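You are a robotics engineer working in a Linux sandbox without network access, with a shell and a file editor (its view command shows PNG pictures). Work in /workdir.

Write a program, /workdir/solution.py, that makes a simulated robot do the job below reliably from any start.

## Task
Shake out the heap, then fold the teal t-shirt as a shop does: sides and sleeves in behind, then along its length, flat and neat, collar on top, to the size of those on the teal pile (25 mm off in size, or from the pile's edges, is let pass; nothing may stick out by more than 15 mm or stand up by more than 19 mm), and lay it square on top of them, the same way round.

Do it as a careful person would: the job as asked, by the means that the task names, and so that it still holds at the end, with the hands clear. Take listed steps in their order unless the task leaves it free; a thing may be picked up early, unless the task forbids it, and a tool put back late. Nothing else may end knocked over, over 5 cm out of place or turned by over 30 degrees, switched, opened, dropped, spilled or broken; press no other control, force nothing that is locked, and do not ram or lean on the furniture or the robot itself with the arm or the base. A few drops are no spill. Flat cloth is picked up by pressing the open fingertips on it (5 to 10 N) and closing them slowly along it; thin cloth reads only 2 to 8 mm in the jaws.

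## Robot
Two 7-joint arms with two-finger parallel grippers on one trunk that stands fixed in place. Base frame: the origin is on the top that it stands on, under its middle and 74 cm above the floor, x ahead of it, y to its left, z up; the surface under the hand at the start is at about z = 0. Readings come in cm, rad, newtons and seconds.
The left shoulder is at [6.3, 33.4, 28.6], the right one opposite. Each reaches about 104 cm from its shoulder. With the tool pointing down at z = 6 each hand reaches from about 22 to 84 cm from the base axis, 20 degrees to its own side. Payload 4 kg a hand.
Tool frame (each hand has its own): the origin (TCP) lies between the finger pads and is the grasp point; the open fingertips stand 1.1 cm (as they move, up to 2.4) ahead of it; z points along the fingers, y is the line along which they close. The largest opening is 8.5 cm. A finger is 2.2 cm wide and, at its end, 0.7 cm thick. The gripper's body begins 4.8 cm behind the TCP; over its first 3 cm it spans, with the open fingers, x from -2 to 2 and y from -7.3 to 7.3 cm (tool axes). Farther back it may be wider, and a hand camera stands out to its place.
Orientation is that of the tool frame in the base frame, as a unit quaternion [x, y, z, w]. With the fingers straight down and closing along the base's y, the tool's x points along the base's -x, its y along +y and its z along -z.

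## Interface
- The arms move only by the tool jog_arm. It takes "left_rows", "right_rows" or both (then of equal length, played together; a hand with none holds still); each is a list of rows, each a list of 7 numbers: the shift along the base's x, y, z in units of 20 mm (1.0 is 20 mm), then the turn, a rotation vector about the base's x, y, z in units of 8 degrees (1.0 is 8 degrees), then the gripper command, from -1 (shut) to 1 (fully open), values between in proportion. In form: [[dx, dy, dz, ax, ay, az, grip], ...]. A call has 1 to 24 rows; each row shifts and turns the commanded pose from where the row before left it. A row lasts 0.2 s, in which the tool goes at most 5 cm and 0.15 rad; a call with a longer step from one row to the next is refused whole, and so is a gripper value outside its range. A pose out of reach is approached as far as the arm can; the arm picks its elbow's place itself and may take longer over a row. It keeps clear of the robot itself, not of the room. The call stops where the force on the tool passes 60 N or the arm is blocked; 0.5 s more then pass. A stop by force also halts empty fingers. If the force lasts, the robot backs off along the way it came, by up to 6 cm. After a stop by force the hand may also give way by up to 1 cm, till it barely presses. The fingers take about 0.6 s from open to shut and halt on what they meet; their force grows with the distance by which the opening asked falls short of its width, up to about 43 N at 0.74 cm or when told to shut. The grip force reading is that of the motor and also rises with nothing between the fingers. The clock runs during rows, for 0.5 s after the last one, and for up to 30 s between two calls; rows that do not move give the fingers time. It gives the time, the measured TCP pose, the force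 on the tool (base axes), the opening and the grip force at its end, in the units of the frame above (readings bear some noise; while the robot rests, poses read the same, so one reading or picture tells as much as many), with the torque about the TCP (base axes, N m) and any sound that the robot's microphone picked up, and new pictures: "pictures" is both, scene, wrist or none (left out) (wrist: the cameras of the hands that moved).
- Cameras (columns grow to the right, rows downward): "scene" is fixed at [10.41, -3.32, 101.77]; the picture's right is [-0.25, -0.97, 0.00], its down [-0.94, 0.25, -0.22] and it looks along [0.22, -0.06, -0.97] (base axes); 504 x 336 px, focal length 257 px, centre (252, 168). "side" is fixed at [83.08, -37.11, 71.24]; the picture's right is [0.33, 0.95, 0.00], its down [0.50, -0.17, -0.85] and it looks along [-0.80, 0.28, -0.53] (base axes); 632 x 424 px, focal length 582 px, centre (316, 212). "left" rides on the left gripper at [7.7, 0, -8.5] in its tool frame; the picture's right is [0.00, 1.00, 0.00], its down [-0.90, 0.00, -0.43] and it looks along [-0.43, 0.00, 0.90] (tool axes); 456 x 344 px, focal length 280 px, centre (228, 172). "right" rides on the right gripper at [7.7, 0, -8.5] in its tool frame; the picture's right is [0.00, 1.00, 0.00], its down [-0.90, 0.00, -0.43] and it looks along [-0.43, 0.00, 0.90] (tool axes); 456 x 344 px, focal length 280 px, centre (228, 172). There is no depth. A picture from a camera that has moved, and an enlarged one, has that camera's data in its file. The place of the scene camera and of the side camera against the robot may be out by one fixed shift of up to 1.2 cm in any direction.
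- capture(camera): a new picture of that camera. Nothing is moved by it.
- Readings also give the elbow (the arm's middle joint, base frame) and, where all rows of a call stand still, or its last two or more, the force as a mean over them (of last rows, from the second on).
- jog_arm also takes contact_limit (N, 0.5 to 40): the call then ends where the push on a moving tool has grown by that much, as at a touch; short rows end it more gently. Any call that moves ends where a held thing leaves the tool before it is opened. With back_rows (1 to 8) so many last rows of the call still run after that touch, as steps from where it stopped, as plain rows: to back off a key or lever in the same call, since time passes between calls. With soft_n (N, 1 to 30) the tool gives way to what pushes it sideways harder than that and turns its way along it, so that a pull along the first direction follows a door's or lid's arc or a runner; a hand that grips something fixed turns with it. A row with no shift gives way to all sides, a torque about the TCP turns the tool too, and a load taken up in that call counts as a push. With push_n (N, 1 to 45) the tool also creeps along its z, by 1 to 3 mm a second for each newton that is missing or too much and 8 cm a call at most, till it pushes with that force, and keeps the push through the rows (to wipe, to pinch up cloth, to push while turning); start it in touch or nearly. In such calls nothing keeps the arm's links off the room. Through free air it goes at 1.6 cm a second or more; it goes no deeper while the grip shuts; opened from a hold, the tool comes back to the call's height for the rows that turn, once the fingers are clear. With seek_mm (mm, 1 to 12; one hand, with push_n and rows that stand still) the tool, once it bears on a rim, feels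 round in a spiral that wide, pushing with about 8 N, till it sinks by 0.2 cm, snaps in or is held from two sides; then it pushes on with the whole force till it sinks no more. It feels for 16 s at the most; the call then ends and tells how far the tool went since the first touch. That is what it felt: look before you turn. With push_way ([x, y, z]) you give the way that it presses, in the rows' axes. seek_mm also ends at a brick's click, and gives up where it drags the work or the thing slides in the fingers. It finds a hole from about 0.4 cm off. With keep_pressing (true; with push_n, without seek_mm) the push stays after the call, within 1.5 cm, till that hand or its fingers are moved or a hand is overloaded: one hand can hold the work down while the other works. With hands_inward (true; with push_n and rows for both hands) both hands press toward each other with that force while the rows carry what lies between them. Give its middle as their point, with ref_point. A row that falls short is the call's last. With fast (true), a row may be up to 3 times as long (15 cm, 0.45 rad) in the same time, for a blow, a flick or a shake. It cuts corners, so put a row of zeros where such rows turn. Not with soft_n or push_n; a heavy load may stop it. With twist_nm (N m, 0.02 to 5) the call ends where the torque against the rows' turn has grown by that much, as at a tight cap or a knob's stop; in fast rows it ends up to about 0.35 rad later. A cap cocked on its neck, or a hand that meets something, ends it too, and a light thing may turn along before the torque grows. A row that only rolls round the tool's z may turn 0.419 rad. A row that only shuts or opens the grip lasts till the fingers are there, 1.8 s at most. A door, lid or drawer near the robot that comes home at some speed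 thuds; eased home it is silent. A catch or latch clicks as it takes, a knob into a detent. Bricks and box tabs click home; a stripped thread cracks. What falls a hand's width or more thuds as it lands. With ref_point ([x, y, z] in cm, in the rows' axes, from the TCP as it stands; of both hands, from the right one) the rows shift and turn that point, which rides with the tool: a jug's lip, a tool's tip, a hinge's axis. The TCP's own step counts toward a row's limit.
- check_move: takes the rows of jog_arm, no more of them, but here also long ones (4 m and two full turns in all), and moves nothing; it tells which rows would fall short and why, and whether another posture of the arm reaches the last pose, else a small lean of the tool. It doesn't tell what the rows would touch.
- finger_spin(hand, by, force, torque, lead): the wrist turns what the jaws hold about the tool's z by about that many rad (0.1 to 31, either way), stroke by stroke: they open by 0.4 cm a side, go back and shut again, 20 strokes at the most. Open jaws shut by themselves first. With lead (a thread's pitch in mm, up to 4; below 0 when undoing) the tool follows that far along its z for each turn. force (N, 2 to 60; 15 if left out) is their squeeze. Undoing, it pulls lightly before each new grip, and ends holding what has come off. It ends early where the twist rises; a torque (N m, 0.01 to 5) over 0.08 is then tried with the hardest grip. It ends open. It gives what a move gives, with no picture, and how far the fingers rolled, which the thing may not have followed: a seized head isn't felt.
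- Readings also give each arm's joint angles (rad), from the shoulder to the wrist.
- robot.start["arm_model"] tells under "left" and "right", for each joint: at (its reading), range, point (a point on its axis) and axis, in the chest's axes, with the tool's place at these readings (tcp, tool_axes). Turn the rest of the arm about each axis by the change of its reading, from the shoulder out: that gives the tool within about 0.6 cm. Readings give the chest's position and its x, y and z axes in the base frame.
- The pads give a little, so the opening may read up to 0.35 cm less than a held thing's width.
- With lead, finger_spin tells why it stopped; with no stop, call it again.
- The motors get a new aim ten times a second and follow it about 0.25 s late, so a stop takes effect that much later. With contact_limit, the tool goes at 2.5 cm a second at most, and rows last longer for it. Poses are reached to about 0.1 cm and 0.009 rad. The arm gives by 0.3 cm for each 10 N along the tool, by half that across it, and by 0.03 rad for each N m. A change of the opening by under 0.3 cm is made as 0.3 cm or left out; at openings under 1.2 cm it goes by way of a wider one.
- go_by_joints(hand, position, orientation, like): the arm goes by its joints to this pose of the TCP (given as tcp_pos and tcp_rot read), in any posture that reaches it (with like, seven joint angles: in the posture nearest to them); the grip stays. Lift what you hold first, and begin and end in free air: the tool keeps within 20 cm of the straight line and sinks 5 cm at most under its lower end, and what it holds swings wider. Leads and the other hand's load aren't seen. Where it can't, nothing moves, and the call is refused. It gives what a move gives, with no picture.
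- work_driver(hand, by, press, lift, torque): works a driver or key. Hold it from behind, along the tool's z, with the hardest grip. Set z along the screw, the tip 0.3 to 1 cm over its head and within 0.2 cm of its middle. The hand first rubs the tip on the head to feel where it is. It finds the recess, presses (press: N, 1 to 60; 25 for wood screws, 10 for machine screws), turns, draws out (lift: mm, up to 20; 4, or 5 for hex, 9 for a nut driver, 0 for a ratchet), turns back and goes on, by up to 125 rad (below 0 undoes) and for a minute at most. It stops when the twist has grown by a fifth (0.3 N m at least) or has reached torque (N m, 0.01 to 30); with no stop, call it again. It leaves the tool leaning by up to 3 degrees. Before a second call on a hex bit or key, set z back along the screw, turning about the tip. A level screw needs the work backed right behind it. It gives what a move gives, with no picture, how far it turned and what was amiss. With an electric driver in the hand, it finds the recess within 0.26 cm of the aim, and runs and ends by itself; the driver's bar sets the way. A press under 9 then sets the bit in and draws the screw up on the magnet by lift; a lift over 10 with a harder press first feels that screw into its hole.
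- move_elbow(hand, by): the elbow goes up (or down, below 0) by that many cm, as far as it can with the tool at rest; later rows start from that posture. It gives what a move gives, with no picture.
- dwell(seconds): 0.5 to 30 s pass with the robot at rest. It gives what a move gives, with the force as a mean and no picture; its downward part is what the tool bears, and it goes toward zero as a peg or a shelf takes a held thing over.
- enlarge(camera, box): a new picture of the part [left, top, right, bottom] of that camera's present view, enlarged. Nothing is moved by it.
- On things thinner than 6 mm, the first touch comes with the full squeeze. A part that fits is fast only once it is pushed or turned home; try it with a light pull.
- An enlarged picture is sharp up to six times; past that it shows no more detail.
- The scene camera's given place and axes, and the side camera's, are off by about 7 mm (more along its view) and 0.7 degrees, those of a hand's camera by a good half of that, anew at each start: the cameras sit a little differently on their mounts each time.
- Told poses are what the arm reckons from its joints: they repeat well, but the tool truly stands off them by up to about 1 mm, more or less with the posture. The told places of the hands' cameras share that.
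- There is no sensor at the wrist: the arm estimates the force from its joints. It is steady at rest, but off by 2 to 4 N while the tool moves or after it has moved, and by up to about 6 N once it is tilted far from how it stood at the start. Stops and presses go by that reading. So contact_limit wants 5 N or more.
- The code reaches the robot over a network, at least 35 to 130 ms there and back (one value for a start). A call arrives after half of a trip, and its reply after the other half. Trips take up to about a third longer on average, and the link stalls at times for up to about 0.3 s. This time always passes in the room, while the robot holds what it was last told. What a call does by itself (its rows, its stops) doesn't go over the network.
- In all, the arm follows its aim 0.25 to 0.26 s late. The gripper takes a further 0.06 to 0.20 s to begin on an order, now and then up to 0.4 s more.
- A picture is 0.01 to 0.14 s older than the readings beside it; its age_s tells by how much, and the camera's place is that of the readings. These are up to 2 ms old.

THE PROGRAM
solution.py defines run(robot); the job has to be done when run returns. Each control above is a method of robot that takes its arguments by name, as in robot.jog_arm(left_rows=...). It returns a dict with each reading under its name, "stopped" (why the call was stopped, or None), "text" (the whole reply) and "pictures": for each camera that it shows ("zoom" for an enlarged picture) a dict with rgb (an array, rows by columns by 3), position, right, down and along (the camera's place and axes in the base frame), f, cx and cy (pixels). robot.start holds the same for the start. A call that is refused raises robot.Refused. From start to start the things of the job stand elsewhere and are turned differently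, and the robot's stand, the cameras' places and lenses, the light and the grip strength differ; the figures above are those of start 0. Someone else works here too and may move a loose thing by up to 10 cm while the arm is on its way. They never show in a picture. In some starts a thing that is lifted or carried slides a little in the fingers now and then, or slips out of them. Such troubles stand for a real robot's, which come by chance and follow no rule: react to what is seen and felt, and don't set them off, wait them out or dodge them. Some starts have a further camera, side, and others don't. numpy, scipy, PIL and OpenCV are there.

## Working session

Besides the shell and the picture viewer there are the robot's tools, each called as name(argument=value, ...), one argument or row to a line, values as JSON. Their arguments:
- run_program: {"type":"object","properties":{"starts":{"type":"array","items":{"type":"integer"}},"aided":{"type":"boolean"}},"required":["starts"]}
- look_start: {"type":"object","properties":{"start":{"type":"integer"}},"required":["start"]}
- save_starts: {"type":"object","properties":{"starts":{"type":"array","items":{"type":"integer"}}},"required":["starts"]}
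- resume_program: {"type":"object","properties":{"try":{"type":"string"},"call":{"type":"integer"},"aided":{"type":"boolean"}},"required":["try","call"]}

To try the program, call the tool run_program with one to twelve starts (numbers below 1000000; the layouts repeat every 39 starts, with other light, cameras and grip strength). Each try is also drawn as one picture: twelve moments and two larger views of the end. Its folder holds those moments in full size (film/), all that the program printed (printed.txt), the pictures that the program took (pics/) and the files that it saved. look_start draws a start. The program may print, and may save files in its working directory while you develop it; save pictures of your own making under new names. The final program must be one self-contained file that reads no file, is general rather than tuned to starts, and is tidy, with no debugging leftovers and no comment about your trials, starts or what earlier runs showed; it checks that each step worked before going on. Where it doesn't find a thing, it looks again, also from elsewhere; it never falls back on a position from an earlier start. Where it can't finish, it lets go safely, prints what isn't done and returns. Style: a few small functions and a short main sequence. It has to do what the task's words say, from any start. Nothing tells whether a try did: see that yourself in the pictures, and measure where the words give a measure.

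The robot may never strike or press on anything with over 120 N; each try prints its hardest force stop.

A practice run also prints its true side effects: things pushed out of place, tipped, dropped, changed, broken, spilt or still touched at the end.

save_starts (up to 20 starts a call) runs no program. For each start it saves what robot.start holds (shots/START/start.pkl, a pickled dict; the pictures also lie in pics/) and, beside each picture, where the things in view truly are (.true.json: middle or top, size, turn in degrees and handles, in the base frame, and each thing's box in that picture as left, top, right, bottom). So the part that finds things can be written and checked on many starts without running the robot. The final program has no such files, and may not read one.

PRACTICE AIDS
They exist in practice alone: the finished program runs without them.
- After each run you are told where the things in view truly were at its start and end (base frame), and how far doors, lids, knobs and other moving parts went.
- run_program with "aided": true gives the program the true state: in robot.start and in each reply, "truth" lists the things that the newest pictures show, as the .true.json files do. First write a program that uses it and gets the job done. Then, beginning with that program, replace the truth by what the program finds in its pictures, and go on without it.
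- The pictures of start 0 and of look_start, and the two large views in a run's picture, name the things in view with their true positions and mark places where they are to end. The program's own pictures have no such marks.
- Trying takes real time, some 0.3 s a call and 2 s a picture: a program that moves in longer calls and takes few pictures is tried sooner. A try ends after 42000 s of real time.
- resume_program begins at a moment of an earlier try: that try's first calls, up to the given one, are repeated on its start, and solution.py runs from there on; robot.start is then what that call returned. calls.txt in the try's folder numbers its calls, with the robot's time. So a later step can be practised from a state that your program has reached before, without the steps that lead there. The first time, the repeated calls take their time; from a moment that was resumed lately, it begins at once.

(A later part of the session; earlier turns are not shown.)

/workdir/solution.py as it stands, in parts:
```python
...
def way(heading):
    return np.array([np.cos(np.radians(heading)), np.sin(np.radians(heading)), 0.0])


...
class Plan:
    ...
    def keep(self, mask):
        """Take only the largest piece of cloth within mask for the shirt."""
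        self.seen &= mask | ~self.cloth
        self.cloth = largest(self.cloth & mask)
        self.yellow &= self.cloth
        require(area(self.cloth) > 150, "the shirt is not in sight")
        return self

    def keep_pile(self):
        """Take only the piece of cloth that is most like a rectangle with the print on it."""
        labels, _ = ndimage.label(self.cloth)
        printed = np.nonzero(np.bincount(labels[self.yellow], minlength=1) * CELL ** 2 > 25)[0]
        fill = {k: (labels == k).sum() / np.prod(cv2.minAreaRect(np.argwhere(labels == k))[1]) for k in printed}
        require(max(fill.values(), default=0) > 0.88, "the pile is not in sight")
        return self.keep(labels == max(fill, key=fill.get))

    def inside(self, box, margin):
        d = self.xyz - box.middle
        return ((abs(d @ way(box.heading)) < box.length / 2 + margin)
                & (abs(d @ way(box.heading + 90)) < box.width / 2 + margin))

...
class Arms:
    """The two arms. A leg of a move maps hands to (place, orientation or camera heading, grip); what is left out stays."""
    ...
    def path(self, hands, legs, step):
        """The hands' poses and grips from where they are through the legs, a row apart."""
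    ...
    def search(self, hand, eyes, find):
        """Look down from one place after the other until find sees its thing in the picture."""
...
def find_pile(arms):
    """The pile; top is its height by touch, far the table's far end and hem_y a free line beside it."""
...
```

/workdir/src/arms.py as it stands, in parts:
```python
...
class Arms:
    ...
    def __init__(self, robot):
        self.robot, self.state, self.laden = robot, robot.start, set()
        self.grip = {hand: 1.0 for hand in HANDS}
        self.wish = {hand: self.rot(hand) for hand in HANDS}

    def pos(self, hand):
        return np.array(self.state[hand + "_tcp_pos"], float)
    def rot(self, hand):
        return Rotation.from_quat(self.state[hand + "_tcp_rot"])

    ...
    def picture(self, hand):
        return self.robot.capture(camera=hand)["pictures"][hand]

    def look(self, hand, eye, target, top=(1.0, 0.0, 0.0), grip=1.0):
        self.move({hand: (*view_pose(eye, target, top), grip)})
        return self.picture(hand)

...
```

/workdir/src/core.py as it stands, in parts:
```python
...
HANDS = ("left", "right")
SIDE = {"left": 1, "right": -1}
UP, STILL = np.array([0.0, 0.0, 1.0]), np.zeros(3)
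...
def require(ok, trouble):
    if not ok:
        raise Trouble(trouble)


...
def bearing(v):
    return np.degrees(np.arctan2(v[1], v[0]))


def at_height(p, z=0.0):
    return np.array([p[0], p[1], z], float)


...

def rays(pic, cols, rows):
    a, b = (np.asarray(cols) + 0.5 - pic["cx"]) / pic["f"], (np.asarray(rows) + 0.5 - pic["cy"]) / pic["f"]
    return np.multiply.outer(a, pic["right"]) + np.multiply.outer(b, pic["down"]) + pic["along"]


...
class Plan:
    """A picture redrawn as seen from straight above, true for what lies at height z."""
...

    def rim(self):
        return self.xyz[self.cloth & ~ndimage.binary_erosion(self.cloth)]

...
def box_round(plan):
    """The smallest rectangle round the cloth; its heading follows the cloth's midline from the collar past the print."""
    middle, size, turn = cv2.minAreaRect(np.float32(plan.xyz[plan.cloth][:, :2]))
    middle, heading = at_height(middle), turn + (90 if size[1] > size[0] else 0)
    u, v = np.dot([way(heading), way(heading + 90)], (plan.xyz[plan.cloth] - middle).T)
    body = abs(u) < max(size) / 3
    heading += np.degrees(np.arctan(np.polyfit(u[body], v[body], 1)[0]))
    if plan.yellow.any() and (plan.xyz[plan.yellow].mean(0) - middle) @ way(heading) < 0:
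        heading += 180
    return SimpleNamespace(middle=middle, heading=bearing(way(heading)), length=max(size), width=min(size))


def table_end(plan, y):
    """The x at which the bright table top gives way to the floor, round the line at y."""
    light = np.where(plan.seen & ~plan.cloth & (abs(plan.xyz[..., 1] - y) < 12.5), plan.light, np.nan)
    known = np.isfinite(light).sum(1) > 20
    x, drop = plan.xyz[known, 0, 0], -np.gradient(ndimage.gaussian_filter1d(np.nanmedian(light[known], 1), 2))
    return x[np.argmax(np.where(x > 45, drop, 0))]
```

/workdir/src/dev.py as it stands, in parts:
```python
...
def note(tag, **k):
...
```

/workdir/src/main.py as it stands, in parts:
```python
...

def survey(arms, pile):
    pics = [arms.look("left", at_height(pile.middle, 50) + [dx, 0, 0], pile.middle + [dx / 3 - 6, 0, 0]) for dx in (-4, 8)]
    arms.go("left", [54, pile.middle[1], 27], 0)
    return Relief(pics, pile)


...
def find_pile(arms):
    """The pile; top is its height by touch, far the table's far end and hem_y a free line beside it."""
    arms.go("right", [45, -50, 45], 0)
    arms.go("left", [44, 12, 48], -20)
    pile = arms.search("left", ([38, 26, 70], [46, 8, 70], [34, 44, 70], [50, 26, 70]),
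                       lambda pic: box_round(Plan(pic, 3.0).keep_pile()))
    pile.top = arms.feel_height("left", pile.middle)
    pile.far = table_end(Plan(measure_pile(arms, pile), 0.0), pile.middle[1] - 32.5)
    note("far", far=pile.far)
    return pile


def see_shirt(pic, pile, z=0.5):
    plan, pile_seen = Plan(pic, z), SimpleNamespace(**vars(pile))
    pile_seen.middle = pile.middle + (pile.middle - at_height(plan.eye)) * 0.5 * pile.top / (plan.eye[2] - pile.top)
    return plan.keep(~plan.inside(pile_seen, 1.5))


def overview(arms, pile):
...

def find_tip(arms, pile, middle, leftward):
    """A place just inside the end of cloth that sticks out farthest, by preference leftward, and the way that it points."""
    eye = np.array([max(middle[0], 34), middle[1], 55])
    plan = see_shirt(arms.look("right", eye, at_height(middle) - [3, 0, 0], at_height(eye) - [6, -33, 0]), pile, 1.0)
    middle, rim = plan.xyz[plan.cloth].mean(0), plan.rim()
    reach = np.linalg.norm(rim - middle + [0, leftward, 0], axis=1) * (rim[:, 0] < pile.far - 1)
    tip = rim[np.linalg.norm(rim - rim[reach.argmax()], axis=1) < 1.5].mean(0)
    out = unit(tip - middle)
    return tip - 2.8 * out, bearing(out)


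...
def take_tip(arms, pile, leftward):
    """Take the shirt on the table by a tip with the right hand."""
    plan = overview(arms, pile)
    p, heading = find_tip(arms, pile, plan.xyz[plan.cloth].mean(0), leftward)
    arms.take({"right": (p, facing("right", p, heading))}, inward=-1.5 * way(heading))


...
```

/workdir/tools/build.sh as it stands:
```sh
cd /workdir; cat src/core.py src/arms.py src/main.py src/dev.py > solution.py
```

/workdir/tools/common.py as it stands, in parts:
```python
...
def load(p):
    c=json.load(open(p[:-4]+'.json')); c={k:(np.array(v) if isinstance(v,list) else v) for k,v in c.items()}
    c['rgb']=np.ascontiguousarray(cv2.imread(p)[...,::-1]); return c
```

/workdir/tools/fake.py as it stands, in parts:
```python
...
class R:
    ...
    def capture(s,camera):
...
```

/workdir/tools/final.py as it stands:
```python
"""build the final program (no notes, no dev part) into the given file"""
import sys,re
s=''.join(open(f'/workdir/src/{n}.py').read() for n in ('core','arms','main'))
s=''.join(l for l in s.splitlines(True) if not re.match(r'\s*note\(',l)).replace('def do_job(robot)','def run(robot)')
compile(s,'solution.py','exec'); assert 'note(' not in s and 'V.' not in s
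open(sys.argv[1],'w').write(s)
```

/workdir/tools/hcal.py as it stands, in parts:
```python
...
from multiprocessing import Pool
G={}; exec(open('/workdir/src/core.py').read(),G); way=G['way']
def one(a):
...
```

```bash
cd /workdir && cat > /tmp/pw.py <<'E'
import sys,pickle; sys.path.insert(0,'/workdir/tools')
from rp import *
G={}; exec(open('/workdir/solution.py').read(),G); way=G['way']
rows=[]
for run in (26,27):
  for r in pickle.load(open(f'old/judge{run}.pkl','rb')):
    sid,pile,C=r[3]
    W=float(re.search(r'width=(\S+)',r[0]).group(1)); Wend=float(re.findall(r'width=(\S+)',r[0])[-1])
    def med(plan,b,lo,hi):
        u,v=np.dot([way(b.heading),way(b.heading+90)],(plan.xyz[plan.cloth]-b.middle).T)
        return ((u>lo)&(u<hi)).sum()*0.09/(hi-lo), (abs(v)<9).sum()*0.09/18
    m=[med(G['Plan'](c,3.1).keep_pile(),pile,-10.5,13.5) for c in C[:3]]
    files=sorted(glob.glob(f'/workdir/runs/{run:03d}_start{sid}/pics/*_left.png'),key=lambda f:int(os.path.basename(f).split('_')[0]))
    P=[load(f) for f in files]; k=len(P)-len(C)
    pl=G['see_shirt'](P[k-1],pile,1.3); b=G['box_round'](pl); b.heading=G['bearing'](way(b.heading)*np.sign(way(b.heading)[1]))
    R=[load(f) for f in sorted(glob.glob(f'/workdir/runs/{run:03d}_start{sid}/pics/*_right.png'))]
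    ov=[p for p in R if p['position'][2]>68][-1]; st=G['see_shirt'](ov,pile); s=G['box_round'](st); s.heading=G['bearing'](way(s.heading)*np.sign(way(s.heading)[1]))
    rows.append([sid,sid%39,pile.width,pile.length,m[0][0],m[0][1],m[1][0],med(st,s,-27,-15)[0],med(st,s,-6,6)[0],med(st,s,21,30)[0],b.width,b.length,W,Wend,float(re.findall(r'length=(\S+)',r[0])[-1])])
A=np.array(sorted(rows,key=lambda r:r[2])); np.set_printoptions(suppress=True,linewidth=200,precision=2)
print('sid lay pileW pileL medW medL medW2 stripTop stripMid stripHem packW packL W Wend Lend'); print(A); print(A.mean(0)); print(A.std(0)); print(np.corrcoef(A[:,2:].T))
E
python /tmp/pw.py
```

```text
sid lay pileW pileL medW medL medW2 stripTop stripMid stripHem packW packL W Wend Lend
[[326.    14.    27.6   34.8   26.89  33.98  26.81  24.63  14.92  24.38  25.77  33.64  -0.3   -0.6   -2.5 ]
 [348.    36.    27.77  34.72  26.85  34.09  26.87  25.11  16.28  24.34  27.06  35.28   1.    -1.1    0.6 ]
 [373.    22.    27.9   35.1   27.12  34.4   27.16  24.94   9.06  23.15  27.3   34.97   0.9    0.3   -0.2 ]
 [330.    18.    27.9   35.1   27.03  34.21  27.03  25.25  16.35  24.64  26.15  34.39  -1.2   -0.3   -1.8 ]
 [357.     6.    27.9   35.1   27.21  34.41  27.23  25.04  16.09  24.92  26.32  35.4   -0.6    0.6    0.9 ]
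 [339.    27.    28.04  35.28  27.27  34.41  27.3   24.91  12.64  23.44  26.47  35.7    0.5    0.8   -0.2 ]
 [315.     3.    28.04  34.88  26.97  34.13  26.88  25.95  13.49  24.93  26.62  34.33  -0.4   -0.1   -0.  ]
 [350.    38.    28.05  34.86  26.85  33.97  26.87  24.87  20.45  24.46  25.68  34.42   1.3   -0.2   -0.9 ]
 [317.     5.    28.06  34.95  27.    34.18  27.04  25.33  15.6   24.85  26.76  34.79   1.     0.4   -0.9 ]
 [381.    30.    28.09  35.15  27.12  34.38  27.19  25.08  18.45  24.16  26.63  34.95   0.1   -0.5   -0.7 ]
 [335.    23.    28.2   35.4   27.29  34.6   27.36  25.61  18.54  25.5   27.58  36.75  -0.3    0.     1.4 ]
 [379.    28.    28.2   35.4   27.22  34.58  27.31  24.84  11.35  24.69  26.64  36.14  -0.6   -0.3    1.  ]
 [384.    33.    28.2   35.1   27.33  34.53  27.29  25.36   7.72  24.71  29.58  35.83   1.8    0.9    0.6 ]
 [388.    37.    28.22  35.05  27.22  34.48  27.31  25.56  10.94  24.57  27.03  35.38   1.5    1.5    0.2 ]
 [322.    10.    28.23  35.24  27.25  34.42  27.3   25.48   9.9   25.49  27.4   35.14   2.4   -0.    -0.5 ]
 [364.    13.    28.27  35.26  27.28  34.49  27.36  26.36  20.02  24.19  28.93  35.89   2.     0.8    0.2 ]
 [324.    12.    28.28  35.08  27.22  34.43  27.24  25.53   9.47  24.61  25.98  35.13   0.2   -0.1    0.6 ]
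 [370.    19.    28.35  35.21  27.28  34.51  27.41  25.24  15.73  24.97  27.07  35.36   3.1    1.     0.8 ]
 [353.     2.    28.46  35.62  27.5   34.74  27.47  26.46  12.73  25.45  28.31  35.96   2.4    0.    -0.3 ]
 [351.     0.    28.5   35.4   27.38  34.73  27.39  25.3    9.36  25.15  27.61  36.51   2.7    0.6    1.  ]
 [343.    31.    28.5   35.4   27.52  34.72  27.51  25.32  10.99  24.05  27.18  35.73   2.7    0.6    0.4 ]
 [377.    26.    28.5   35.1   27.27  34.53  27.39  27.07  14.81  25.82  27.91  36.46   1.5    1.5    1.5 ]
 [329.    17.    28.63  35.7   27.58  34.91  27.66  26.37  20.    25.54  28.57  36.6    3.5    1.1    1.4 ]
 [372.    21.    28.68  35.63  27.48  34.86  27.65  25.75  11.35  24.64  27.95  36.77   3.7    0.1    1.5 ]]
[351.12  19.62  28.19  35.19  27.21  34.45  27.25  25.47  14.01  24.69  27.19  35.48   1.2    0.29   0.17]
[22.69 11.39  0.27  0.25  0.2   0.25  0.23  0.58  3.74  0.63  0.97  0.82  1.38  0.65  1.01]
[[ 1.    0.79  0.85  0.86  0.88  0.64 -0.15  0.45  0.58  0.77  0.75  0.53  0.66]
 [ 0.79  1.    0.91  0.93  0.91  0.39 -0.1   0.28  0.52  0.77  0.53  0.32  0.5 ]
 [ 0.85  0.91  1.    0.97  0.97  0.49 -0.27  0.29  0.64  0.79  0.63  0.56  0.6 ]
 [ 0.86  0.93  0.97  1.    0.97  0.47 -0.26  0.31  0.65  0.87  0.61  0.5   0.7 ]
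 [ 0.88  0.91  0.97  0.97  1.    0.49 -0.18  0.29  0.62  0.84  0.66  0.58  0.67]
 [ 0.64  0.39  0.49  0.47  0.49  1.    0.14  0.59  0.62  0.5   0.41  0.46  0.43]
 [-0.15 -0.1  -0.27 -0.26 -0.18  0.14  1.    0.15 -0.13 -0.1  -0.14 -0.13 -0.12]
 [ 0.45  0.28  0.29  0.31  0.29  0.59  0.15  1.    0.29  0.37  0.21  0.19  0.36]
 [ 0.58  0.52  0.64  0.65  0.62  0.62 -0.13  0.29  1.    0.67  0.61  0.47  0.5 ]
 [ 0.77  0.77  0.79  0.87  0.84  0.5  -0.1   0.37  0.67  1.    0.51  0.45  0.85]
 [ 0.75  0.53  0.63  0.61  0.66  0.41 -0.14  0.21  0.61  0.51  1.    0.46  0.4 ]
 [ 0.53  0.32  0.56  0.5   0.58  0.46 -0.13  0.19  0.47  0.45  0.46  1.    0.44]
 [ 0.66  0.5   0.6   0.7   0.67  0.43 -0.12  0.36  0.5   0.85  0.4   0.44  1.  ]]
```

```bash
cd /workdir && python - <<'E'
import glob,re,collections,json,numpy as np
D=collections.defaultdict(list)
for f in sorted(glob.glob('runs/0[12]*_start*/log.txt')):
    s=open(f).read(); m=re.search(r'## pile pile=\{.*?length=(\S+) width=(\S+) top=(\S+)',s)
    if m:
        sid=int(f.split('start')[1].split('/')[0]); D[sid%39].append((int(f[5:8]),sid,float(m.group(1)),float(m.group(2)),m.group(3)))
for k in sorted(D):
    t=[]
    for f in glob.glob(f'shots/{k}/pics/*scene.true.json'):
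        t=[(x['name'][:8],x.get('size')) for x in json.load(open(f))['things'] if x['name'].startswith('folded')][:1]
    print(k,t,D[k])
E
python -c "
import json,glob
f=glob.glob('/workdir/shots/14/pics/*scene.true.json')[0]; print(json.load(open(f)))"
```

```text
0 [('folded t', [28.6, 37.2, 2.0])] [(12, 0, 35.1, 28.2, '3.85'), (14, 0, 35.4, 28.2, '3.75'), (15, 0, 35.4, 28.2, '3.75'), (16, 0, 35.1, 28.2, '3.89'), (17, 0, 35.31, 28.27, '3.78'), (18, 0, 35.1, 28.2, '3.86'), (20, 78, 35.4, 28.5, '3.71'), (21, 117, 34.5, 27.9, '3.84'), (23, 195, 34.5, 27.6, '3.86'), (24, 234, 34.8, 27.9, '3.87'), (25, 273, 35.4, 28.2, '3.9')]
1 [('folded t', [28.6, 37.2, 2.0])] [(12, 1, 35.7, 28.5, '3.85'), (25, 274, 35.78, 28.54, '3.73')]
2 [('folded t', [28.6, 37.2, 2.0])] [(12, 2, 35.05, 28.09, '3.87'), (14, 2, 35.36, 28.15, '3.86'), (15, 2, 35.23, 28.18, '3.85'), (16, 2, 35.23, 28.18, '3.85'), (17, 2, 35.05, 28.09, '3.87'), (18, 2, 35.08, 28.12, '3.82'), (19, 41, 34.77, 27.72, '3.87'), (20, 80, 35.35, 28.45, '3.88'), (22, 158, 34.81, 27.88, '3.83'), (23, 197, 35.67, 28.49, '3.7'), (24, 236, 35.2, 28.17, '3.85'), (25, 275, 34.93, 28.07, '3.74')]
3 [('folded t', [28.6, 37.2, 2.0])] [(12, 3, 34.65, 27.92, '3.85'), (19, 42, 35.88, 28.68, '3.89'), (22, 159, 35.23, 28.08, '3.76'), (26, 315, 34.92, 28.13, '3.87')]
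4 [('folded t', [28.6, 37.2, 2.0])] [(25, 277, 35.1, 28.2, '3.78')]
5 [('folded t', [28.6, 37.2, 2.0])] [(21, 122, 34.93, 27.98, '3.56'), (26, 317, 35.09, 28.07, '3.78')]
6 [('folded t', [28.6, 37.2, 2.0])] [(14, 6, 35.7, 28.2, '3.7'), (15, 6, 35.7, 28.2, '3.7'), (16, 6, 35.7, 28.2, '3.64'), (17, 6, 35.4, 28.2, '3.83'), (18, 6, 35.48, 28.3, '3.87'), (20, 84, 34.5, 27.6, '3.67'), (22, 162, 35.7, 28.5, '3.74'), (23, 201, 35.4, 28.2, '3.84'), (24, 240, 35.38, 28.48, '3.63'), (25, 279, 35.7, 28.2, '3.86')]
7 [('folded t', [28.6, 37.2, 2.0])] [(10, 7, 35.07, 28.08, '3.72'), (12, 7, 34.93, 28.15, '3.71'), (14, 7, 35.2, 28.06, '3.69'), (15, 7, 34.93, 28.15, '3.71'), (16, 7, 35.2, 28.06, '3.69'), (17, 7, 34.93, 28.06, '3.8'), (18, 7, 35.01, 27.89, '3.83'), (20, 85, 35.18, 28.26, '3.74'), (22, 163, 35.69, 28.61, '3.88'), (23, 202, 35.41, 28.33, '3.88'), (24, 241, 35.39, 28.36, '3.89')]
8 [] [(12, 8, 35.28, 27.95, '3.87'), (14, 8, 35.1, 28.2, '3.82'), (15, 8, 35.0, 28.22, '3.84'), (16, 8, 35.1, 28.2, '3.79'), (17, 8, 35.1, 28.2, '3.82'), (18, 8, 35.1, 28.2, '3.67'), (20, 86, 34.8, 27.6, '3.85'), (22, 164, 34.5, 27.6, '3.85'), (23, 203, 35.1, 27.9, '3.67')]
9 [('folded t', [28.6, 37.2, 2.0])] [(21, 126, 35.5, 28.56, '3.79'), (23, 204, 35.39, 28.3, '3.84')]
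10 [('folded t', [28.6, 37.2, 2.0])] [(19, 49, 35.36, 27.97, '3.86'), (22, 166, 34.8, 27.6, '3.85'), (26, 322, 35.28, 28.25, '3.82')]
11 [('folded t', [28.6, 37.2, 2.0])] [(19, 50, 35.07, 28.03, '3.87'), (24, 245, 35.05, 28.2, '3.84')]
12 [('folded t', [28.6, 37.2, 2.0])] [(14, 12, 35.1, 28.18, '3.86'), (15, 12, 34.95, 27.97, '3.9'), (16, 12, 34.95, 28.12, '3.84'), (17, 12, 35.1, 28.18, '3.86'), (18, 12, 35.18, 28.15, '3.85'), (20, 90, 35.64, 28.28, '3.84'), (26, 324, 35.27, 28.3, '3.92')]
13 [('folded t', [28.6, 37.2, 2.0])] [(12, 13, 35.7, 28.47, '3.83'), (14, 13, 35.56, 28.46, '3.88'), (15, 13, 35.62, 28.51, '3.86'), (16, 13, 35.62, 28.51, '3.86'), (17, 13, 35.7, 28.47, '3.83'), (18, 13, 35.59, 28.55, '3.87'), (20, 91, 35.71, 28.56, '3.89'), (22, 169, 34.98, 28.23, '3.91'), (23, 208, 34.98, 28.09, '3.8')]
14 [('folded t', [28.6, 37.2, 2.0])] [(19, 53, 35.1, 28.2, '3.69'), (26, 326, 34.5, 27.6, '3.87')]
15 [('folded t', [28.6, 37.2, 2.0])] [(21, 132, 36.0, 28.5, '3.76'), (24, 249, 35.7, 28.2, '3.87')]
16 [('folded t', [28.6, 37.2, 2.0])] [(21, 133, 34.8, 27.6, '3.85'), (23, 211, 35.7, 28.5, '3.73'), (24, 250, 35.26, 28.24, '3.87')]
17 [('folded t', [28.6, 37.2, 2.0])] [(21, 134, 34.82, 27.95, '3.67'), (26, 329, 35.78, 28.84, '3.69')]
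18 [('folded t', [28.6, 37.2, 2.0])] [(19, 57, 35.1, 28.2, '3.61'), (26, 330, 35.1, 27.9, '3.68')]
19 [('folded t', [28.6, 37.2, 2.0])] [(12, 19, 34.87, 28.06, '3.84'), (14, 19, 34.9, 28.03, '3.89'), (15, 19, 34.87, 28.06, '3.84'), (16, 19, 34.82, 27.78, '3.91'), (17, 19, 34.87, 28.06, '3.84'), (18, 19, 34.87, 28.03, '3.87'), (19, 58, 35.43, 28.4, '3.84'), (20, 97, 34.85, 27.85, '3.8'), (21, 136, 35.08, 28.09, '3.87'), (23, 214, 35.3, 28.27, '3.89'), (24, 253, 35.15, 28.32, '3.85')]
20 [('folded t', [28.6, 37.2, 2.0])] [(24, 254, 35.4, 27.9, '3.88')]
21 [('folded t', [28.6, 37.2, 2.0])] [(12, 21, 35.05, 28.13, '3.82'), (14, 21, 35.07, 27.94, '3.83'), (15, 21, 35.05, 28.13, '3.82'), (16, 21, 35.05, 28.17, '3.8'), (17, 21, 35.05, 28.13, '3.82'), (18, 21, 35.03, 28.04, '3.88'), (20, 99, 35.43, 28.41, '3.93'), (21, 138, 35.52, 28.68, '3.86'), (22, 177, 35.17, 28.22, '3.87'), (24, 255, 34.86, 27.68, '3.84'), (25, 294, 35.51, 28.48, '3.91')]
22 [('folded t', [28.6, 37.2, 2.0])] [(19, 61, 35.1, 28.2, '3.77'), (22, 178, 35.1, 28.2, '3.83'), (23, 217, 34.64, 28.03, '3.9')]
23 [('folded t', [28.6, 37.2, 2.0])] [(11, 23, 35.4, 27.9, '3.83'), (12, 23, 35.4, 27.9, '3.84'), (14, 23, 35.1, 27.9, '3.84'), (15, 23, 35.4, 27.9, '3.64'), (16, 23, 35.1, 27.9, '3.86'), (17, 23, 35.4, 27.9, '3.83'), (18, 23, 35.34, 28.29, '3.63'), (20, 101, 34.8, 27.6, '3.77'), (26, 335, 35.46, 28.55, '3.69')]
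24 [('folded t', [28.6, 37.2, 2.0])] [(25, 297, 35.28, 28.33, '3.87')]
25 [] [(12, 25, 35.1, 27.9, '3.83'), (14, 25, 34.8, 28.2, '3.82'), (15, 25, 35.1, 28.2, '3.83'), (16, 25, 35.1, 28.2, '3.67'), (17, 25, 35.1, 28.2, '3.83'), (18, 25, 35.1, 28.2, '3.83'), (20, 103, 34.5, 27.6, '3.87'), (23, 220, 35.4, 28.5, '3.67'), (24, 259, 34.2, 27.3, '3.87')]
26 [('folded t', [28.6, 37.2, 2.0])] [(19, 65, 35.4, 28.2, '3.83'), (22, 182, 35.4, 28.5, '3.63'), (25, 299, 35.4, 28.5, '3.87')]
27 [('folded t', [28.6, 37.2, 2.0])] [(19, 66, 34.96, 28.04, '3.77'), (26, 339, 35.31, 28.04, '3.85')]
28 [('folded t', [28.6, 37.2, 2.0])] [(25, 301, 35.7, 28.5, '3.83')]
29 [('folded t', [28.6, 37.2, 2.0])] [(25, 302, 35.5, 28.47, '3.63')]
30 [('folded t', [28.6, 37.2, 2.0])] [(12, 30, 35.66, 28.6, '3.81'), (14, 30, 35.78, 28.7, '3.81'), (15, 30, 35.78, 28.62, '3.87'), (16, 30, 35.77, 28.52, '3.85'), (17, 30, 35.78, 28.7, '3.81'), (18, 30, 35.66, 28.63, '3.87'), (20, 108, 35.21, 28.36, '3.85'), (22, 186, 35.47, 28.43, '3.85'), (23, 225, 35.34, 28.38, '3.7'), (24, 264, 35.32, 28.43, '3.65')]
31 [('folded t', [28.6, 37.2, 2.0])] [(21, 148, 35.4, 28.2, '3.81'), (26, 343, 35.4, 28.24, '3.87')]
32 [('folded t', [28.6, 37.2, 2.0])] [(25, 305, 34.8, 27.9, '3.7')]
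33 [('folded t', [28.6, 37.2, 2.0])] [(19, 72, 35.4, 28.5, '3.84')]
34 [('folded t', [28.6, 37.2, 2.0])] [(25, 307, 34.95, 27.92, '3.67')]
35 [('folded t', [28.6, 37.2, 2.0])] [(19, 74, 34.98, 27.92, '3.94')]
36 [('folded t', [28.6, 37.2, 2.0])] [(21, 153, 35.1, 27.9, '3.75'), (26, 348, 34.7, 27.64, '3.89')]
37 [('folded t', [28.6, 37.2, 2.0])] [(21, 154, 35.4, 27.9, '3.85'), (22, 193, 34.5, 27.6, '3.81')]
38 [('folded t', [28.6, 37.2, 2.0])] [(21, 155, 35.92, 28.78, '3.91'), (26, 350, 34.85, 27.91, '3.85')]
{'time_s': 0.0, 'things': [{'name': 'teal t-shirt', 'centre': [53.2, -28.9, 4.4], 'corners': [[46.1, -37.8, 0.3], [67.7, -35.4, 0.7], [60.4, -18.0, 1.0], [45.7, -22.5, 6.2]], 'top_z': 14.4, 'own_corners': [[54.0, -38.2, 0.3], [51.4, -27.8, 0.2], [65.7, -36.9, 1.2], [47.3, -35.7, 0.1]], 'lies_open': 0.12, 'neck': [56.4, -17.9, 0.5], 'box': [179, 216, 307, 336]}, {'name': 'folded teal t-shirt', 'centre': [48.7, 23.4, 2.9], 'size': [28.6, 37.2, 2.0], 'yaw': 91.0, 'tilt': 0, 'foot_top_z': [2.0, 3.9], 'box': [398, 105, 504, 283]}]}
```

```bash
cd /workdir && python - <<'E'
import re
def sub(f,a,b):
    s=open(f).read(); assert s.count(a)==1,(f,a,s.count(a)); open(f,'w').write(s.replace(a,b))
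sub('src/arms.py','''        self.wish = {hand: self.rot(hand) for hand in HANDS}
''','''        self.wish = {hand: self.rot(hand) for hand in HANDS}
        self.camera_off = {hand: STILL for hand in HANDS}
''')
sub('src/arms.py','''        return self.robot.capture(camera=hand)["pictures"][hand]
''','''        pic = self.robot.capture(camera=hand)["pictures"][hand]
        return {**pic, "position": pic["position"] + self.camera_off[hand] @ camera_axes(pic)}
''')
sub('src/core.py','''def rays(pic, cols, rows):
''','''def camera_axes(pic):
    return np.array([pic["right"], pic["down"], pic["along"]])


def camera_error(pics, spots):
    """The shift of a camera along its own axes that brings together the places at which it saw one spot."""
    rows, places = [0.05 * np.eye(3, 5)], [STILL]
    for pic, spot in zip(pics, spots):
        axes, ray = camera_axes(pic), spot - pic["position"]
        rows.append(np.c_[(np.outer(ray / ray[2], axes[:, 2]) - axes.T)[:2], np.eye(2)])
        places.append(spot[:2])
    fit, misfit = np.linalg.lstsq(np.concatenate(rows), np.concatenate(places), rcond=None)[:2]
    note("camera", off=10 * fit[:3], spot=fit[3:], misfit=misfit[0] ** 0.5)
    require(misfit[0] < 0.25 and abs(fit[:3]).max() < 2.5, "the spot has moved")
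    return fit[:3]


def rays(pic, cols, rows):
''')
sub('src/main.py','''def survey(arms, pile):
''','''def true_up(arms, hand, middle, spread, find):
    """Learn how far a hand's camera sits off its told place, by finding one spot with the camera turned and shifted."""
    eye = np.array([np.clip(middle[0], 38, 48), middle[1], 56])
    outward = bearing(eye - [6, 33 * SIDE[hand], 0])
    views = [(eye + side * spread * way(outward + 90), way(outward + turn)) for side, turn in ((1, -50), (1, 50), (-1, 50), (-1, -50))]
    with suppress(Trouble):
        pics = [arms.look(hand, eye, at_height(eye) - 6 * top, top) for eye, top in views]
        arms.camera_off[hand] = arms.camera_off[hand] + camera_error(pics, [find(pic) for pic in pics])


def survey(arms, pile):
''')
sub('src/main.py','''    pile.far = table_end(''','''    true_up(arms, "left", pile.middle, 14, lambda pic: Plan(pic, pile.top).keep_pile().middle("yellow"))
    pile.far = table_end(''')
sub('src/core.py','''    def rim(self):
''','''    def middle(self, of="cloth"):
        return self.xyz[getattr(self, of)].mean(0)

    def rim(self):
''')
sub('src/main.py','''    middle, rim = plan.xyz[plan.cloth].mean(0), plan.rim()''','''    middle, rim = plan.middle(), plan.rim()''')
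sub('src/core.py','''(plan.xyz[plan.yellow].mean(0) - middle)''','''(plan.middle("yellow") - middle)''')
E
sed -n '/^def take_tip/,/^def catch/p;/^def take_again/,$p' src/main.py
```

```text
def take_tip(arms, pile, leftward):
    """Take the shirt on the table by a tip with the right hand."""
    plan = overview(arms, pile)
    p, heading = find_tip(arms, pile, plan.xyz[plan.cloth].mean(0), leftward)
    arms.take({"right": (p, facing("right", p, heading))}, inward=-1.5 * way(heading))


def catch_lowest(arms, holder, catcher):
def take_again(arms, pile):
    """Take the shirt anew with the right hand: by the collar's end if it lies on the pile, else by a tip."""
    leftward = 8 if arms.laden else -8
    put_down(arms, pile)
    relief = survey(arms, pile)
    raised = ndimage.binary_erosion(relief.cloth & (relief.z > pile.top + 0.6), iterations=5)
    if area(raised) < 40:
        return take_tip(arms, pile, leftward)
    collar = pile.middle + (1.8 - pile.length / 2) * way(pile.heading) - 7 * way(pile.heading + 90)
    p = min(relief.xyz[raised], key=lambda p: np.linalg.norm(p - collar))
    note("back", p=p, collar=collar)
    p += unit(collar - p) * min(3.5, np.linalg.norm(collar - p))
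    arms.park("left")
    arms.go("right", [44, 0, 32], 50)
    arms.take({"right": (p, pile.heading + 70)}, inward=2 * way(pile.heading), level=pile.top + 1.5)


# ---------------------------------------------------------------- the job

def do_job(robot):
    arms, pile = Arms(robot), None
    for _ in range(ROUNDS):
        try:
            if pile:
                take_again(arms, pile)
            else:
                pile = find_pile(arms)
                take_tip(arms, pile, 0)
            plan = shake_out(arms, pile)
            plan = fold_first_side(arms, pile, plan)
            plan = fold_second_side(arms, pile, plan)
            lay_on_pile(arms, pile, *check_packet(arms, pile, *fold_length(arms, pile, plan)))
            amiss = faults(tidy(arms, pile), pile)
            break
        except (Trouble, ValueError, robot.Refused) as trouble:
            amiss = [str(trouble)]
            note("TROUBLE", amiss=amiss[0])
    with suppress(Trouble, robot.Refused):
        put_down(arms, pile)
    print("Not done: " + "; ".join(amiss) if amiss else "The shirt lies folded on the pile.")
```

```bash
cd /workdir && python - <<'E'
import re,glob,json
def sub(f,a,b):
    s=open(f).read(); assert s.count(a)==1,(f,a,s.count(a)); open(f,'w').write(s.replace(a,b))
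sub('src/core.py','''    def middle(self, of="cloth"):
        return self.xyz[getattr(self, of)].mean(0)
''','''    def middle(self):
        return self.xyz[self.cloth].mean(0)

    def print_middle(self):
        return self.xyz[self.yellow].mean(0)
''')
sub('src/core.py','plan.middle("yellow")','plan.print_middle()')
sub('src/main.py','.middle("yellow")','.print_middle()')
sub('src/main.py','''def take_tip(arms, pile, leftward):
    """Take the shirt on the table by a tip with the right hand."""
    plan = overview(arms, pile)
    p, heading = find_tip(arms, pile, plan.xyz[plan.cloth].mean(0), leftward)
''','''def take_tip(arms, pile, middle, leftward=0):
    """Take the shirt that lies round middle by a tip with the right hand."""
    p, heading = find_tip(arms, pile, middle, leftward)
''')
sub('src/main.py','return take_tip(arms, pile, leftward)','return take_tip(arms, pile, overview(arms, pile).middle(), leftward)')
sub('src/main.py','take_tip(arms, pile, 0)','take_tip(arms, pile, find_heap(arms, pile))')
sub('src/main.py','''def find_tip(arms''','''def find_heap(arms, pile):
    middle = overview(arms, pile).middle()
    true_up(arms, "right", middle, 0, lambda pic: see_shirt(pic, pile, 2.0).middle())
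    return middle


def find_tip(arms''')
for k in range(39):
    for f in glob.glob(f'shots/{k}/pics/*scene.true.json'):
        for t in json.load(open(f))['things']:
            if t['name']=='teal t-shirt': print(k,t['centre'],t['top_z'],end=' | ')
E
python tools/final.py /tmp/cand.py && sed 's#/workdir/solution.py#/tmp/cand.py#' tools/fake.py > tools/fakec.py && time python tools/fakec.py 0 3 26 36 2>&1 | grep -v "^Not"
```

```text
0 [18.2, -11.7, 4.4] 14.5 | 1 [26.4, -3.8, 4.4] 14.5 | 2 [21.3, 5.7, 4.4] 14.5 | 3 [27.3, 5.2, 4.4] 14.4 | 4 [29.0, -6.5, 4.4] 14.5 | 5 [35.9, 4.1, 4.4] 14.5 | 6 [25.0, 5.4, 4.4] 14.5 | 7 [21.0, -4.1, 4.4] 14.5 | 8 [57.8, -12.2, 4.4] 14.4 | 9 [24.8, -9.6, 4.4] 14.5 | 10 [23.7, -15.8, 4.4] 14.5 | 11 [57.7, -27.2, 4.4] 14.4 | 12 [25.8, -6.4, 4.4] 14.5 | 13 [53.2, -28.8, 4.4] 14.4 | 14 [53.2, -28.9, 4.4] 14.4 | 15 [26.1, 0.1, 4.4] 14.5 | 16 [31.6, -6.3, 4.4] 14.5 | 17 [30.1, -5.1, 4.4] 14.4 | 18 [27.8, -16.2, 4.4] 14.4 | 19 [17.0, 4.4, 4.4] 14.5 | 20 [21.6, -11.3, 4.4] 14.4 | 21 [22.0, -16.5, 4.4] 14.5 | 22 [23.0, -16.1, 4.4] 14.5 | 23 [34.7, -15.7, 4.4] 14.4 | 24 [26.8, -11.7, 4.4] 14.5 | 25 [48.2, -13.9, 4.4] 14.4 | 26 [26.1, 4.7, 4.4] 14.5 | 27 [19.4, -16.4, 4.4] 14.5 | 28 [24.2, -10.3, 4.4] 14.5 | 29 [28.7, -11.4, 4.4] 14.5 | 30 [28.5, -6.2, 4.4] 14.5 | 31 [17.0, -10.0, 4.4] 14.5 | 32 [21.8, -6.3, 4.4] 14.5 | 33 [19.6, -5.0, 4.4] 14.5 | 34 [29.7, -15.2, 4.4] 14.5 | 35 [27.8, -11.1, 4.4] 14.5 | 36 [29.3, -16.4, 4.4] 14.5 | 37 [22.5, -5.5, 4.4] 14.4 | 38 [32.4, -15.5, 4.4] 14.5 | start 0 time 471 lay_on_pile
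    ('lay_on_pile', 'q2 left') (-0.39, [21.0, 34.0, 48.0])
start 3 time 478 lay_on_pile
start 26 time 478 lay_on_pile
start 36 time 469 lay_on_pile
real	0m22.979s
user	0m22.768s
sys	0m0.574s
```

```bash
cd /workdir && python - <<'E'
import re
s=open('src/main.py').read()
a=s.index('def true_up'); b=s.index('def survey')
s=s[:a]+'''def true_up(arms, hand, middle, spread, find):
    """Learn how far a hand's camera sits off its told place, by finding one spot with the camera turned and shifted."""
    eye, pics = np.array([np.clip(middle[0], 36, 48), middle[1], 56]), []
    outward = bearing(eye - [6, 33 * SIDE[hand], 0])
    with suppress(Trouble):
        for side, turn in ((1, -45), (1, 45), (-1, 45), (-1, -45)):
            shift, top = side * spread * way(outward + 90), way(outward + turn)
            pics.append(arms.look(hand, eye + shift, at_height(middle) + shift - 5 * top, top))
        arms.camera_off[hand] = arms.camera_off[hand] + camera_error(pics, [find(pic) for pic in pics])


'''+s[b:]
open('src/main.py','w').write(s)
E
python tools/final.py /tmp/cand.py && (python tools/fakec.py $(seq 0 19) > /tmp/f1.txt 2>&1 & python tools/fakec.py $(seq 20 38) > /tmp/f2.txt 2>&1; wait); cat /tmp/f1.txt /tmp/f2.txt | grep -E "true_up|find_heap|find_pile|take_tip|Error|Trace|start" | grep -B1 -vE "^start.*lay_on_pile" ; grep -c lay_on_pile$ /tmp/f1.txt /tmp/f2.txt
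```

```text
/tmp/f1.txt:20
/tmp/f2.txt:19
```

```bash
cd /workdir && cp solution.py old/solution27.py && sh tools/build.sh && cat >> solution.py <<'E'
def do_job(robot):
    arms = Arms(robot)
    pile = find_pile(arms)
    middle = find_heap(arms, pile)
    pic = arms.look("right", [pile.middle[0], min(pile.middle[1] - 28, 2), 52], pile.middle + [0, -12, 0])
    note("rightprint", p=100 * Plan(pic, pile.top).keep(Plan(pic).inside(pile, 3)).print_middle())
E
```

```text
(no output)
```

run_program(
  starts=[259,132,388,381,364,155,164,42,117,377,370,343],
)

```text
start 259: the program ran to its end; ended at 66 s after 36 calls; force stops 0; side effects: none; picture: runs/028_start259/film.png
truly, at the start (base frame, cm): teal t-shirt middle [48.2, -13.9, 4.4], its own corners (two of the hem, then the upper outer ends) [[49.0, -23.2, 0.3], [46.4, -12.8, 0.2], [60.7, -21.9, 1.2], [42.3, -20.7, 0.1]], the middle of its top edge [51.4, -2.9, 0.5], 12% lying open
truly, at the end (base frame, cm): teal t-shirt middle [48.2, -13.9, 4.4], its own corners (two of the hem, then the upper outer ends) [[49.0, -23.2, 0.3], [46.4, -12.8, 0.2], [60.7, -21.9, 1.2], [42.3, -20.7, 0.1]], the middle of its top edge [51.4, -2.9, 0.5], 12% lying open; folded teal t-shirt middle [43.0, 34.9, 2.9], turned 90.0 degrees; folded teal t-shirt middle [41.3, 35.8, 0.9], turned 87.0 degrees

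start 132: the program ran to its end; ended at 65 s after 36 calls; force stops 0; side effects: none; picture: runs/028_start132/film.png
truly, at the start (base frame, cm): teal t-shirt middle [26.1, 0.1, 4.4], its own corners (two of the hem, then the upper outer ends) [[35.4, 1.9, 0.4], [25.3, -1.9, 0.2], [32.9, 13.7, 1.2], [33.6, -5.2, 0.1]], the middle of its top edge [14.8, 2.2, 0.4], 12% lying open; folded teal t-shirt middle [47.2, 34.5, 2.9], turned 91.0 degrees; folded teal t-shirt middle [45.4, 35.1, 0.9], turned 89.0 degrees
truly, at the end (base frame, cm): teal t-shirt middle [26.1, 0.1, 4.4], its own corners (two of the hem, then the upper outer ends) [[35.4, 1.9, 0.4], [25.3, -1.9, 0.2], [32.9, 13.7, 1.2], [33.6, -5.2, 0.1]], the middle of its top edge [14.8, 2.2, 0.4], 12% lying open; folded teal t-shirt middle [47.2, 34.5, 2.9], turned 91.0 degrees; folded teal t-shirt middle [45.4, 35.1, 0.9], turned 89.0 degrees

start 388: the program ran to its end; ended at 66 s after 36 calls; force stops 0; side effects: none; picture: runs/028_start388/film.png
truly, at the start (base frame, cm): teal t-shirt middle [22.5, -5.5, 4.4], its own corners (two of the hem, then the upper outer ends) [[31.1, -1.6, 0.4], [22.1, -7.6, 0.2], [25.9, 9.3, 1.2], [31.0, -8.8, 0.1]], the middle of its top edge [11.0, -6.1, 0.4], 12% lying open; folded teal t-shirt middle [42.2, 29.5, 2.9], turned 91.0 degrees; folded teal t-shirt middle [40.4, 30.1, 0.9], turned 89.0 degrees
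truly, at the end (base frame, cm): teal t-shirt middle [22.5, -5.5, 4.4], its own corners (two of the hem, then the upper outer ends) [[31.1, -1.6, 0.4], [22.1, -7.6, 0.2], [25.9, 9.3, 1.2], [31.0, -8.8, 0.1]], the middle of its top edge [11.0, -6.1, 0.4], 12% lying open; folded teal t-shirt middle [42.2, 29.5, 2.9], turned 91.0 degrees; folded teal t-shirt middle [40.4, 30.1, 0.9], turned 89.0 degrees

start 381: the program ran to its end; ended at 67 s after 36 calls; force stops 0; side effects: none; picture: runs/028_start381/film.png
truly, at the start (base frame, cm): teal t-shirt middle [28.5, -6.2, 4.4], its own corners (two of the hem, then the upper outer ends) [[37.6, -3.8, 0.4], [27.7, -8.3, 0.2], [34.3, 7.8, 1.2], [36.2, -11.0, 0.1]], the middle of its top edge [17.1, -4.9, 0.4], 12% lying open; folded teal t-shirt middle [48.3, 29.9, 2.9], turned 81.0 degrees; folded teal t-shirt middle [46.9, 31.1, 0.9], turned 79.0 degrees
truly, at the end (base frame, cm): teal t-shirt middle [28.5, -6.2, 4.4], its own corners (two of the hem, then the upper outer ends) [[37.6, -3.8, 0.4], [27.7, -8.3, 0.2], [34.3, 7.8, 1.2], [36.2, -11.0, 0.1]], the middle of its top edge [17.1, -4.9, 0.4], 12% lying open; folded teal t-shirt middle [48.3, 29.9, 2.9], turned 81.0 degrees; folded teal t-shirt middle [46.9, 31.1, 0.9], turned 79.0 degrees

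start 364: the program ran to its end; ended at 68 s after 36 calls; force stops 0; side effects: none; picture: runs/028_start364/film.png
truly, at the start (base frame, cm): teal t-shirt middle [53.2, -28.9, 4.4], its own corners (two of the hem, then the upper outer ends) [[54.0, -38.2, 0.3], [51.4, -27.8, 0.2], [65.7, -36.9, 1.2], [47.3, -35.7, 0.1]], the middle of its top edge [56.4, -17.9, 0.5], 12% lying open; folded teal t-shirt middle [49.8, 22.3, 2.9], turned 97.0 degrees; folded teal t-shirt middle [48.1, 22.3, 0.9], turned 94.0 degrees
truly, at the end (base frame, cm): teal t-shirt middle [53.2, -28.9, 4.4], its own corners (two of the hem, then the upper outer ends) [[54.0, -38.2, 0.3], [51.4, -27.8, 0.2], [65.7, -36.9, 1.2], [47.3, -35.7, 0.1]], the middle of its top edge [56.4, -17.9, 0.5], 12% lying open; folded teal t-shirt middle [49.8, 22.3, 2.9], turned 97.0 degrees; folded teal t-shirt middle [48.1, 22.3, 0.9], turned 94.0 degrees

start 155: the program ran to its end; ended at 60 s after 36 calls; force stops 0; side effects: none; picture: runs/028_start155/film.png
truly, at the start (base frame, cm): teal t-shirt middle [32.4, -15.5, 4.4], its own corners (two of the hem, then the upper outer ends) [[41.7, -13.8, 0.4], [31.5, -17.5, 0.2], [39.3, -1.9, 1.2], [39.8, -20.8, 0.1]], the middle of its top edge [21.1, -13.3, 0.4], 12% lying open; folded teal t-shirt middle [49.1, 19.2, 2.9], turned 84.0 degrees; folded teal t-shirt middle [47.6, 20.6, 0.9], turned 81.0 degrees
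truly, at the end (base frame, cm): teal t-shirt middle [32.4, -15.5, 4.4], its own corners (two of the hem, then the upper outer ends) [[41.7, -13.8, 0.4], [31.5, -17.5, 0.2], [39.3, -1.9, 1.2], [39.8, -20.8, 0.1]], the middle of its top edge [21.1, -13.3, 0.4], 12% lying open; folded teal t-shirt middle [49.1, 19.2, 2.9], turned 84.0 degrees; folded teal t-shirt middle [47.6, 20.6, 0.9], turned 81.0 degrees

start 164: the program ran to its end; ended at 67 s after 36 calls; force stops 0; side effects: none; picture: runs/028_start164/film.png
truly, at the start (base frame, cm): teal t-shirt middle [57.8, -12.2, 4.4], its own corners (two of the hem, then the upper outer ends) [[57.0, -2.8, 0.3], [59.6, -13.2, 0.2], [45.2, -4.2, 1.2], [63.7, -5.3, 0.1]], the middle of its top edge [54.6, -23.1, 0.5], 12% lying open
truly, at the end (base frame, cm): teal t-shirt middle [57.8, -12.2, 4.4], its own corners (two of the hem, then the upper outer ends) [[57.0, -2.8, 0.3], [59.6, -13.2, 0.2], [45.2, -4.2, 1.2], [63.7, -5.3, 0.1]], the middle of its top edge [54.6, -23.1, 0.5], 12% lying open; folded teal t-shirt middle [49.7, 36.6, 2.9], turned 91.0 degrees; folded teal t-shirt middle [47.9, 37.3, 0.9], turned 88.0 degrees

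start 42: the program ran to its end; ended at 65 s after 36 calls; force stops 0; side effects: none; picture: runs/028_start42/film.png
truly, at the start (base frame, cm): teal t-shirt middle [27.3, 5.2, 4.4], its own corners (two of the hem, then the upper outer ends) [[36.6, 6.3, 0.4], [26.3, 3.3, 0.2], [35.0, 18.3, 1.2], [34.3, -0.6, 0.1]], the middle of its top edge [16.2, 8.2, 0.4], 12% lying open; folded teal t-shirt middle [48.7, 39.5, 2.9], turned 86.0 degrees; folded teal t-shirt middle [47.1, 40.9, 0.9], turned 83.0 degrees
truly, at the end (base frame, cm): teal t-shirt middle [27.3, 5.2, 4.4], its own corners (two of the hem, then the upper outer ends) [[36.6, 6.3, 0.4], [26.3, 3.3, 0.2], [35.0, 18.3, 1.2], [34.3, -0.6, 0.1]], the middle of its top edge [16.2, 8.2, 0.4], 12% lying open; folded teal t-shirt middle [48.7, 39.5, 2.9], turned 86.0 degrees; folded teal t-shirt middle [47.1, 40.9, 0.9], turned 83.0 degrees

start 117: the program ran to its end; ended at 75 s after 38 calls; force stops 0; side effects: none; picture: runs/028_start117/film.png
truly, at the start (base frame, cm): teal t-shirt middle [18.2, -11.7, 4.4], its own corners (two of the hem, then the upper outer ends) [[27.6, -12.3, 0.4], [16.8, -13.4, 0.2], [28.1, -0.2, 1.2], [24.0, -18.6, 0.1]], the middle of its top edge [7.7, -6.9, 0.4], 12% lying open; folded teal t-shirt middle [36.9, 24.4, 2.9], turned 90.0 degrees; folded teal t-shirt middle [35.1, 25.3, 0.9], turned 87.0 degrees
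truly, at the end (base frame, cm): teal t-shirt middle [18.2, -11.7, 4.4], its own corners (two of the hem, then the upper outer ends) [[27.6, -12.3, 0.4], [16.8, -13.4, 0.2], [28.1, -0.2, 1.2], [24.0, -18.6, 0.1]], the middle of its top edge [7.7, -6.9, 0.4], 12% lying open; folded teal t-shirt middle [36.9, 24.4, 2.9], turned 90.0 degrees; folded teal t-shirt middle [35.1, 25.3, 0.9], turned 87.0 degrees

start 377: the program ran to its end; ended at 68 s after 36 calls; force stops 0; side effects: none; picture: runs/028_start377/film.png
truly, at the start (base frame, cm): teal t-shirt middle [26.1, 4.7, 4.4], its own corners (two of the hem, then the upper outer ends) [[35.5, 4.0, 0.4], [24.7, 3.0, 0.2], [36.1, 16.1, 1.2], [31.8, -2.3, 0.1]], the middle of its top edge [15.7, 9.7, 0.4], 12% lying open; folded teal t-shirt middle [50.7, 39.1, 2.9], turned 89.0 degrees; folded teal t-shirt middle [49.0, 40.0, 0.9], turned 87.0 degrees
truly, at the end (base frame, cm): teal t-shirt middle [26.1, 4.7, 4.4], its own corners (two of the hem, then the upper outer ends) [[35.5, 4.0, 0.4], [24.7, 3.0, 0.2], [36.1, 16.1, 1.2], [31.8, -2.3, 0.1]], the middle of its top edge [15.7, 9.7, 0.4], 12% lying open; folded teal t-shirt middle [50.7, 39.1, 2.9], turned 89.0 degrees; folded teal t-shirt middle [49.0, 40.0, 0.9], turned 87.0 degrees

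start 370: the program ran to its end; ended at 67 s after 36 calls; force stops 0; side effects: none; picture: runs/028_start370/film.png
truly, at the start (base frame, cm): teal t-shirt middle [17.0, 4.4, 4.4], its own corners (two of the hem, then the upper outer ends) [[26.3, 2.4, 0.4], [15.5, 2.9, 0.2], [28.5, 14.4, 1.2], [21.8, -3.3, 0.1]], the middle of its top edge [7.4, 10.7, 0.4], 12% lying open; folded teal t-shirt middle [41.4, 40.4, 2.9], turned 93.0 degrees; folded teal t-shirt middle [39.7, 40.7, 0.9], turned 91.0 degrees
truly, at the end (base frame, cm): teal t-shirt middle [17.0, 4.4, 4.4], its own corners (two of the hem, then the upper outer ends) [[26.3, 2.4, 0.4], [15.5, 2.9, 0.2], [28.5, 14.4, 1.2], [21.8, -3.3, 0.1]], the middle of its top edge [7.4, 10.7, 0.4], 12% lying open; folded teal t-shirt middle [41.4, 40.4, 2.9], turned 93.0 degrees; folded teal t-shirt middle [39.7, 40.7, 0.9], turned 91.0 degrees

start 343: the program ran to its end; ended at 66 s after 36 calls; force stops 0; side effects: none; picture: runs/028_start343/film.png
truly, at the start (base frame, cm): teal t-shirt middle [17.0, -10.0, 4.4], its own corners (two of the hem, then the upper outer ends) [[26.4, -10.6, 0.4], [15.6, -11.7, 0.2], [26.8, 1.6, 1.2], [22.9, -16.9, 0.1]], the middle of its top edge [6.5, -5.2, 0.4], 12% lying open; folded teal t-shirt middle [41.3, 25.3, 2.9], turned 92.0 degrees; folded teal t-shirt middle [39.5, 25.9, 0.9], turned 89.0 degrees
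truly, at the end (base frame, cm): teal t-shirt middle [17.0, -10.0, 4.4], its own corners (two of the hem, then the upper outer ends) [[26.4, -10.6, 0.4], [15.6, -11.7, 0.2], [26.8, 1.6, 1.2], [22.9, -16.9, 0.1]], the middle of its top edge [6.5, -5.2, 0.4], 12% lying open; folded teal t-shirt middle [41.3, 25.3, 2.9], turned 92.0 degrees; folded teal t-shirt middle [39.5, 25.9, 0.9], turned 89.0 degrees
```

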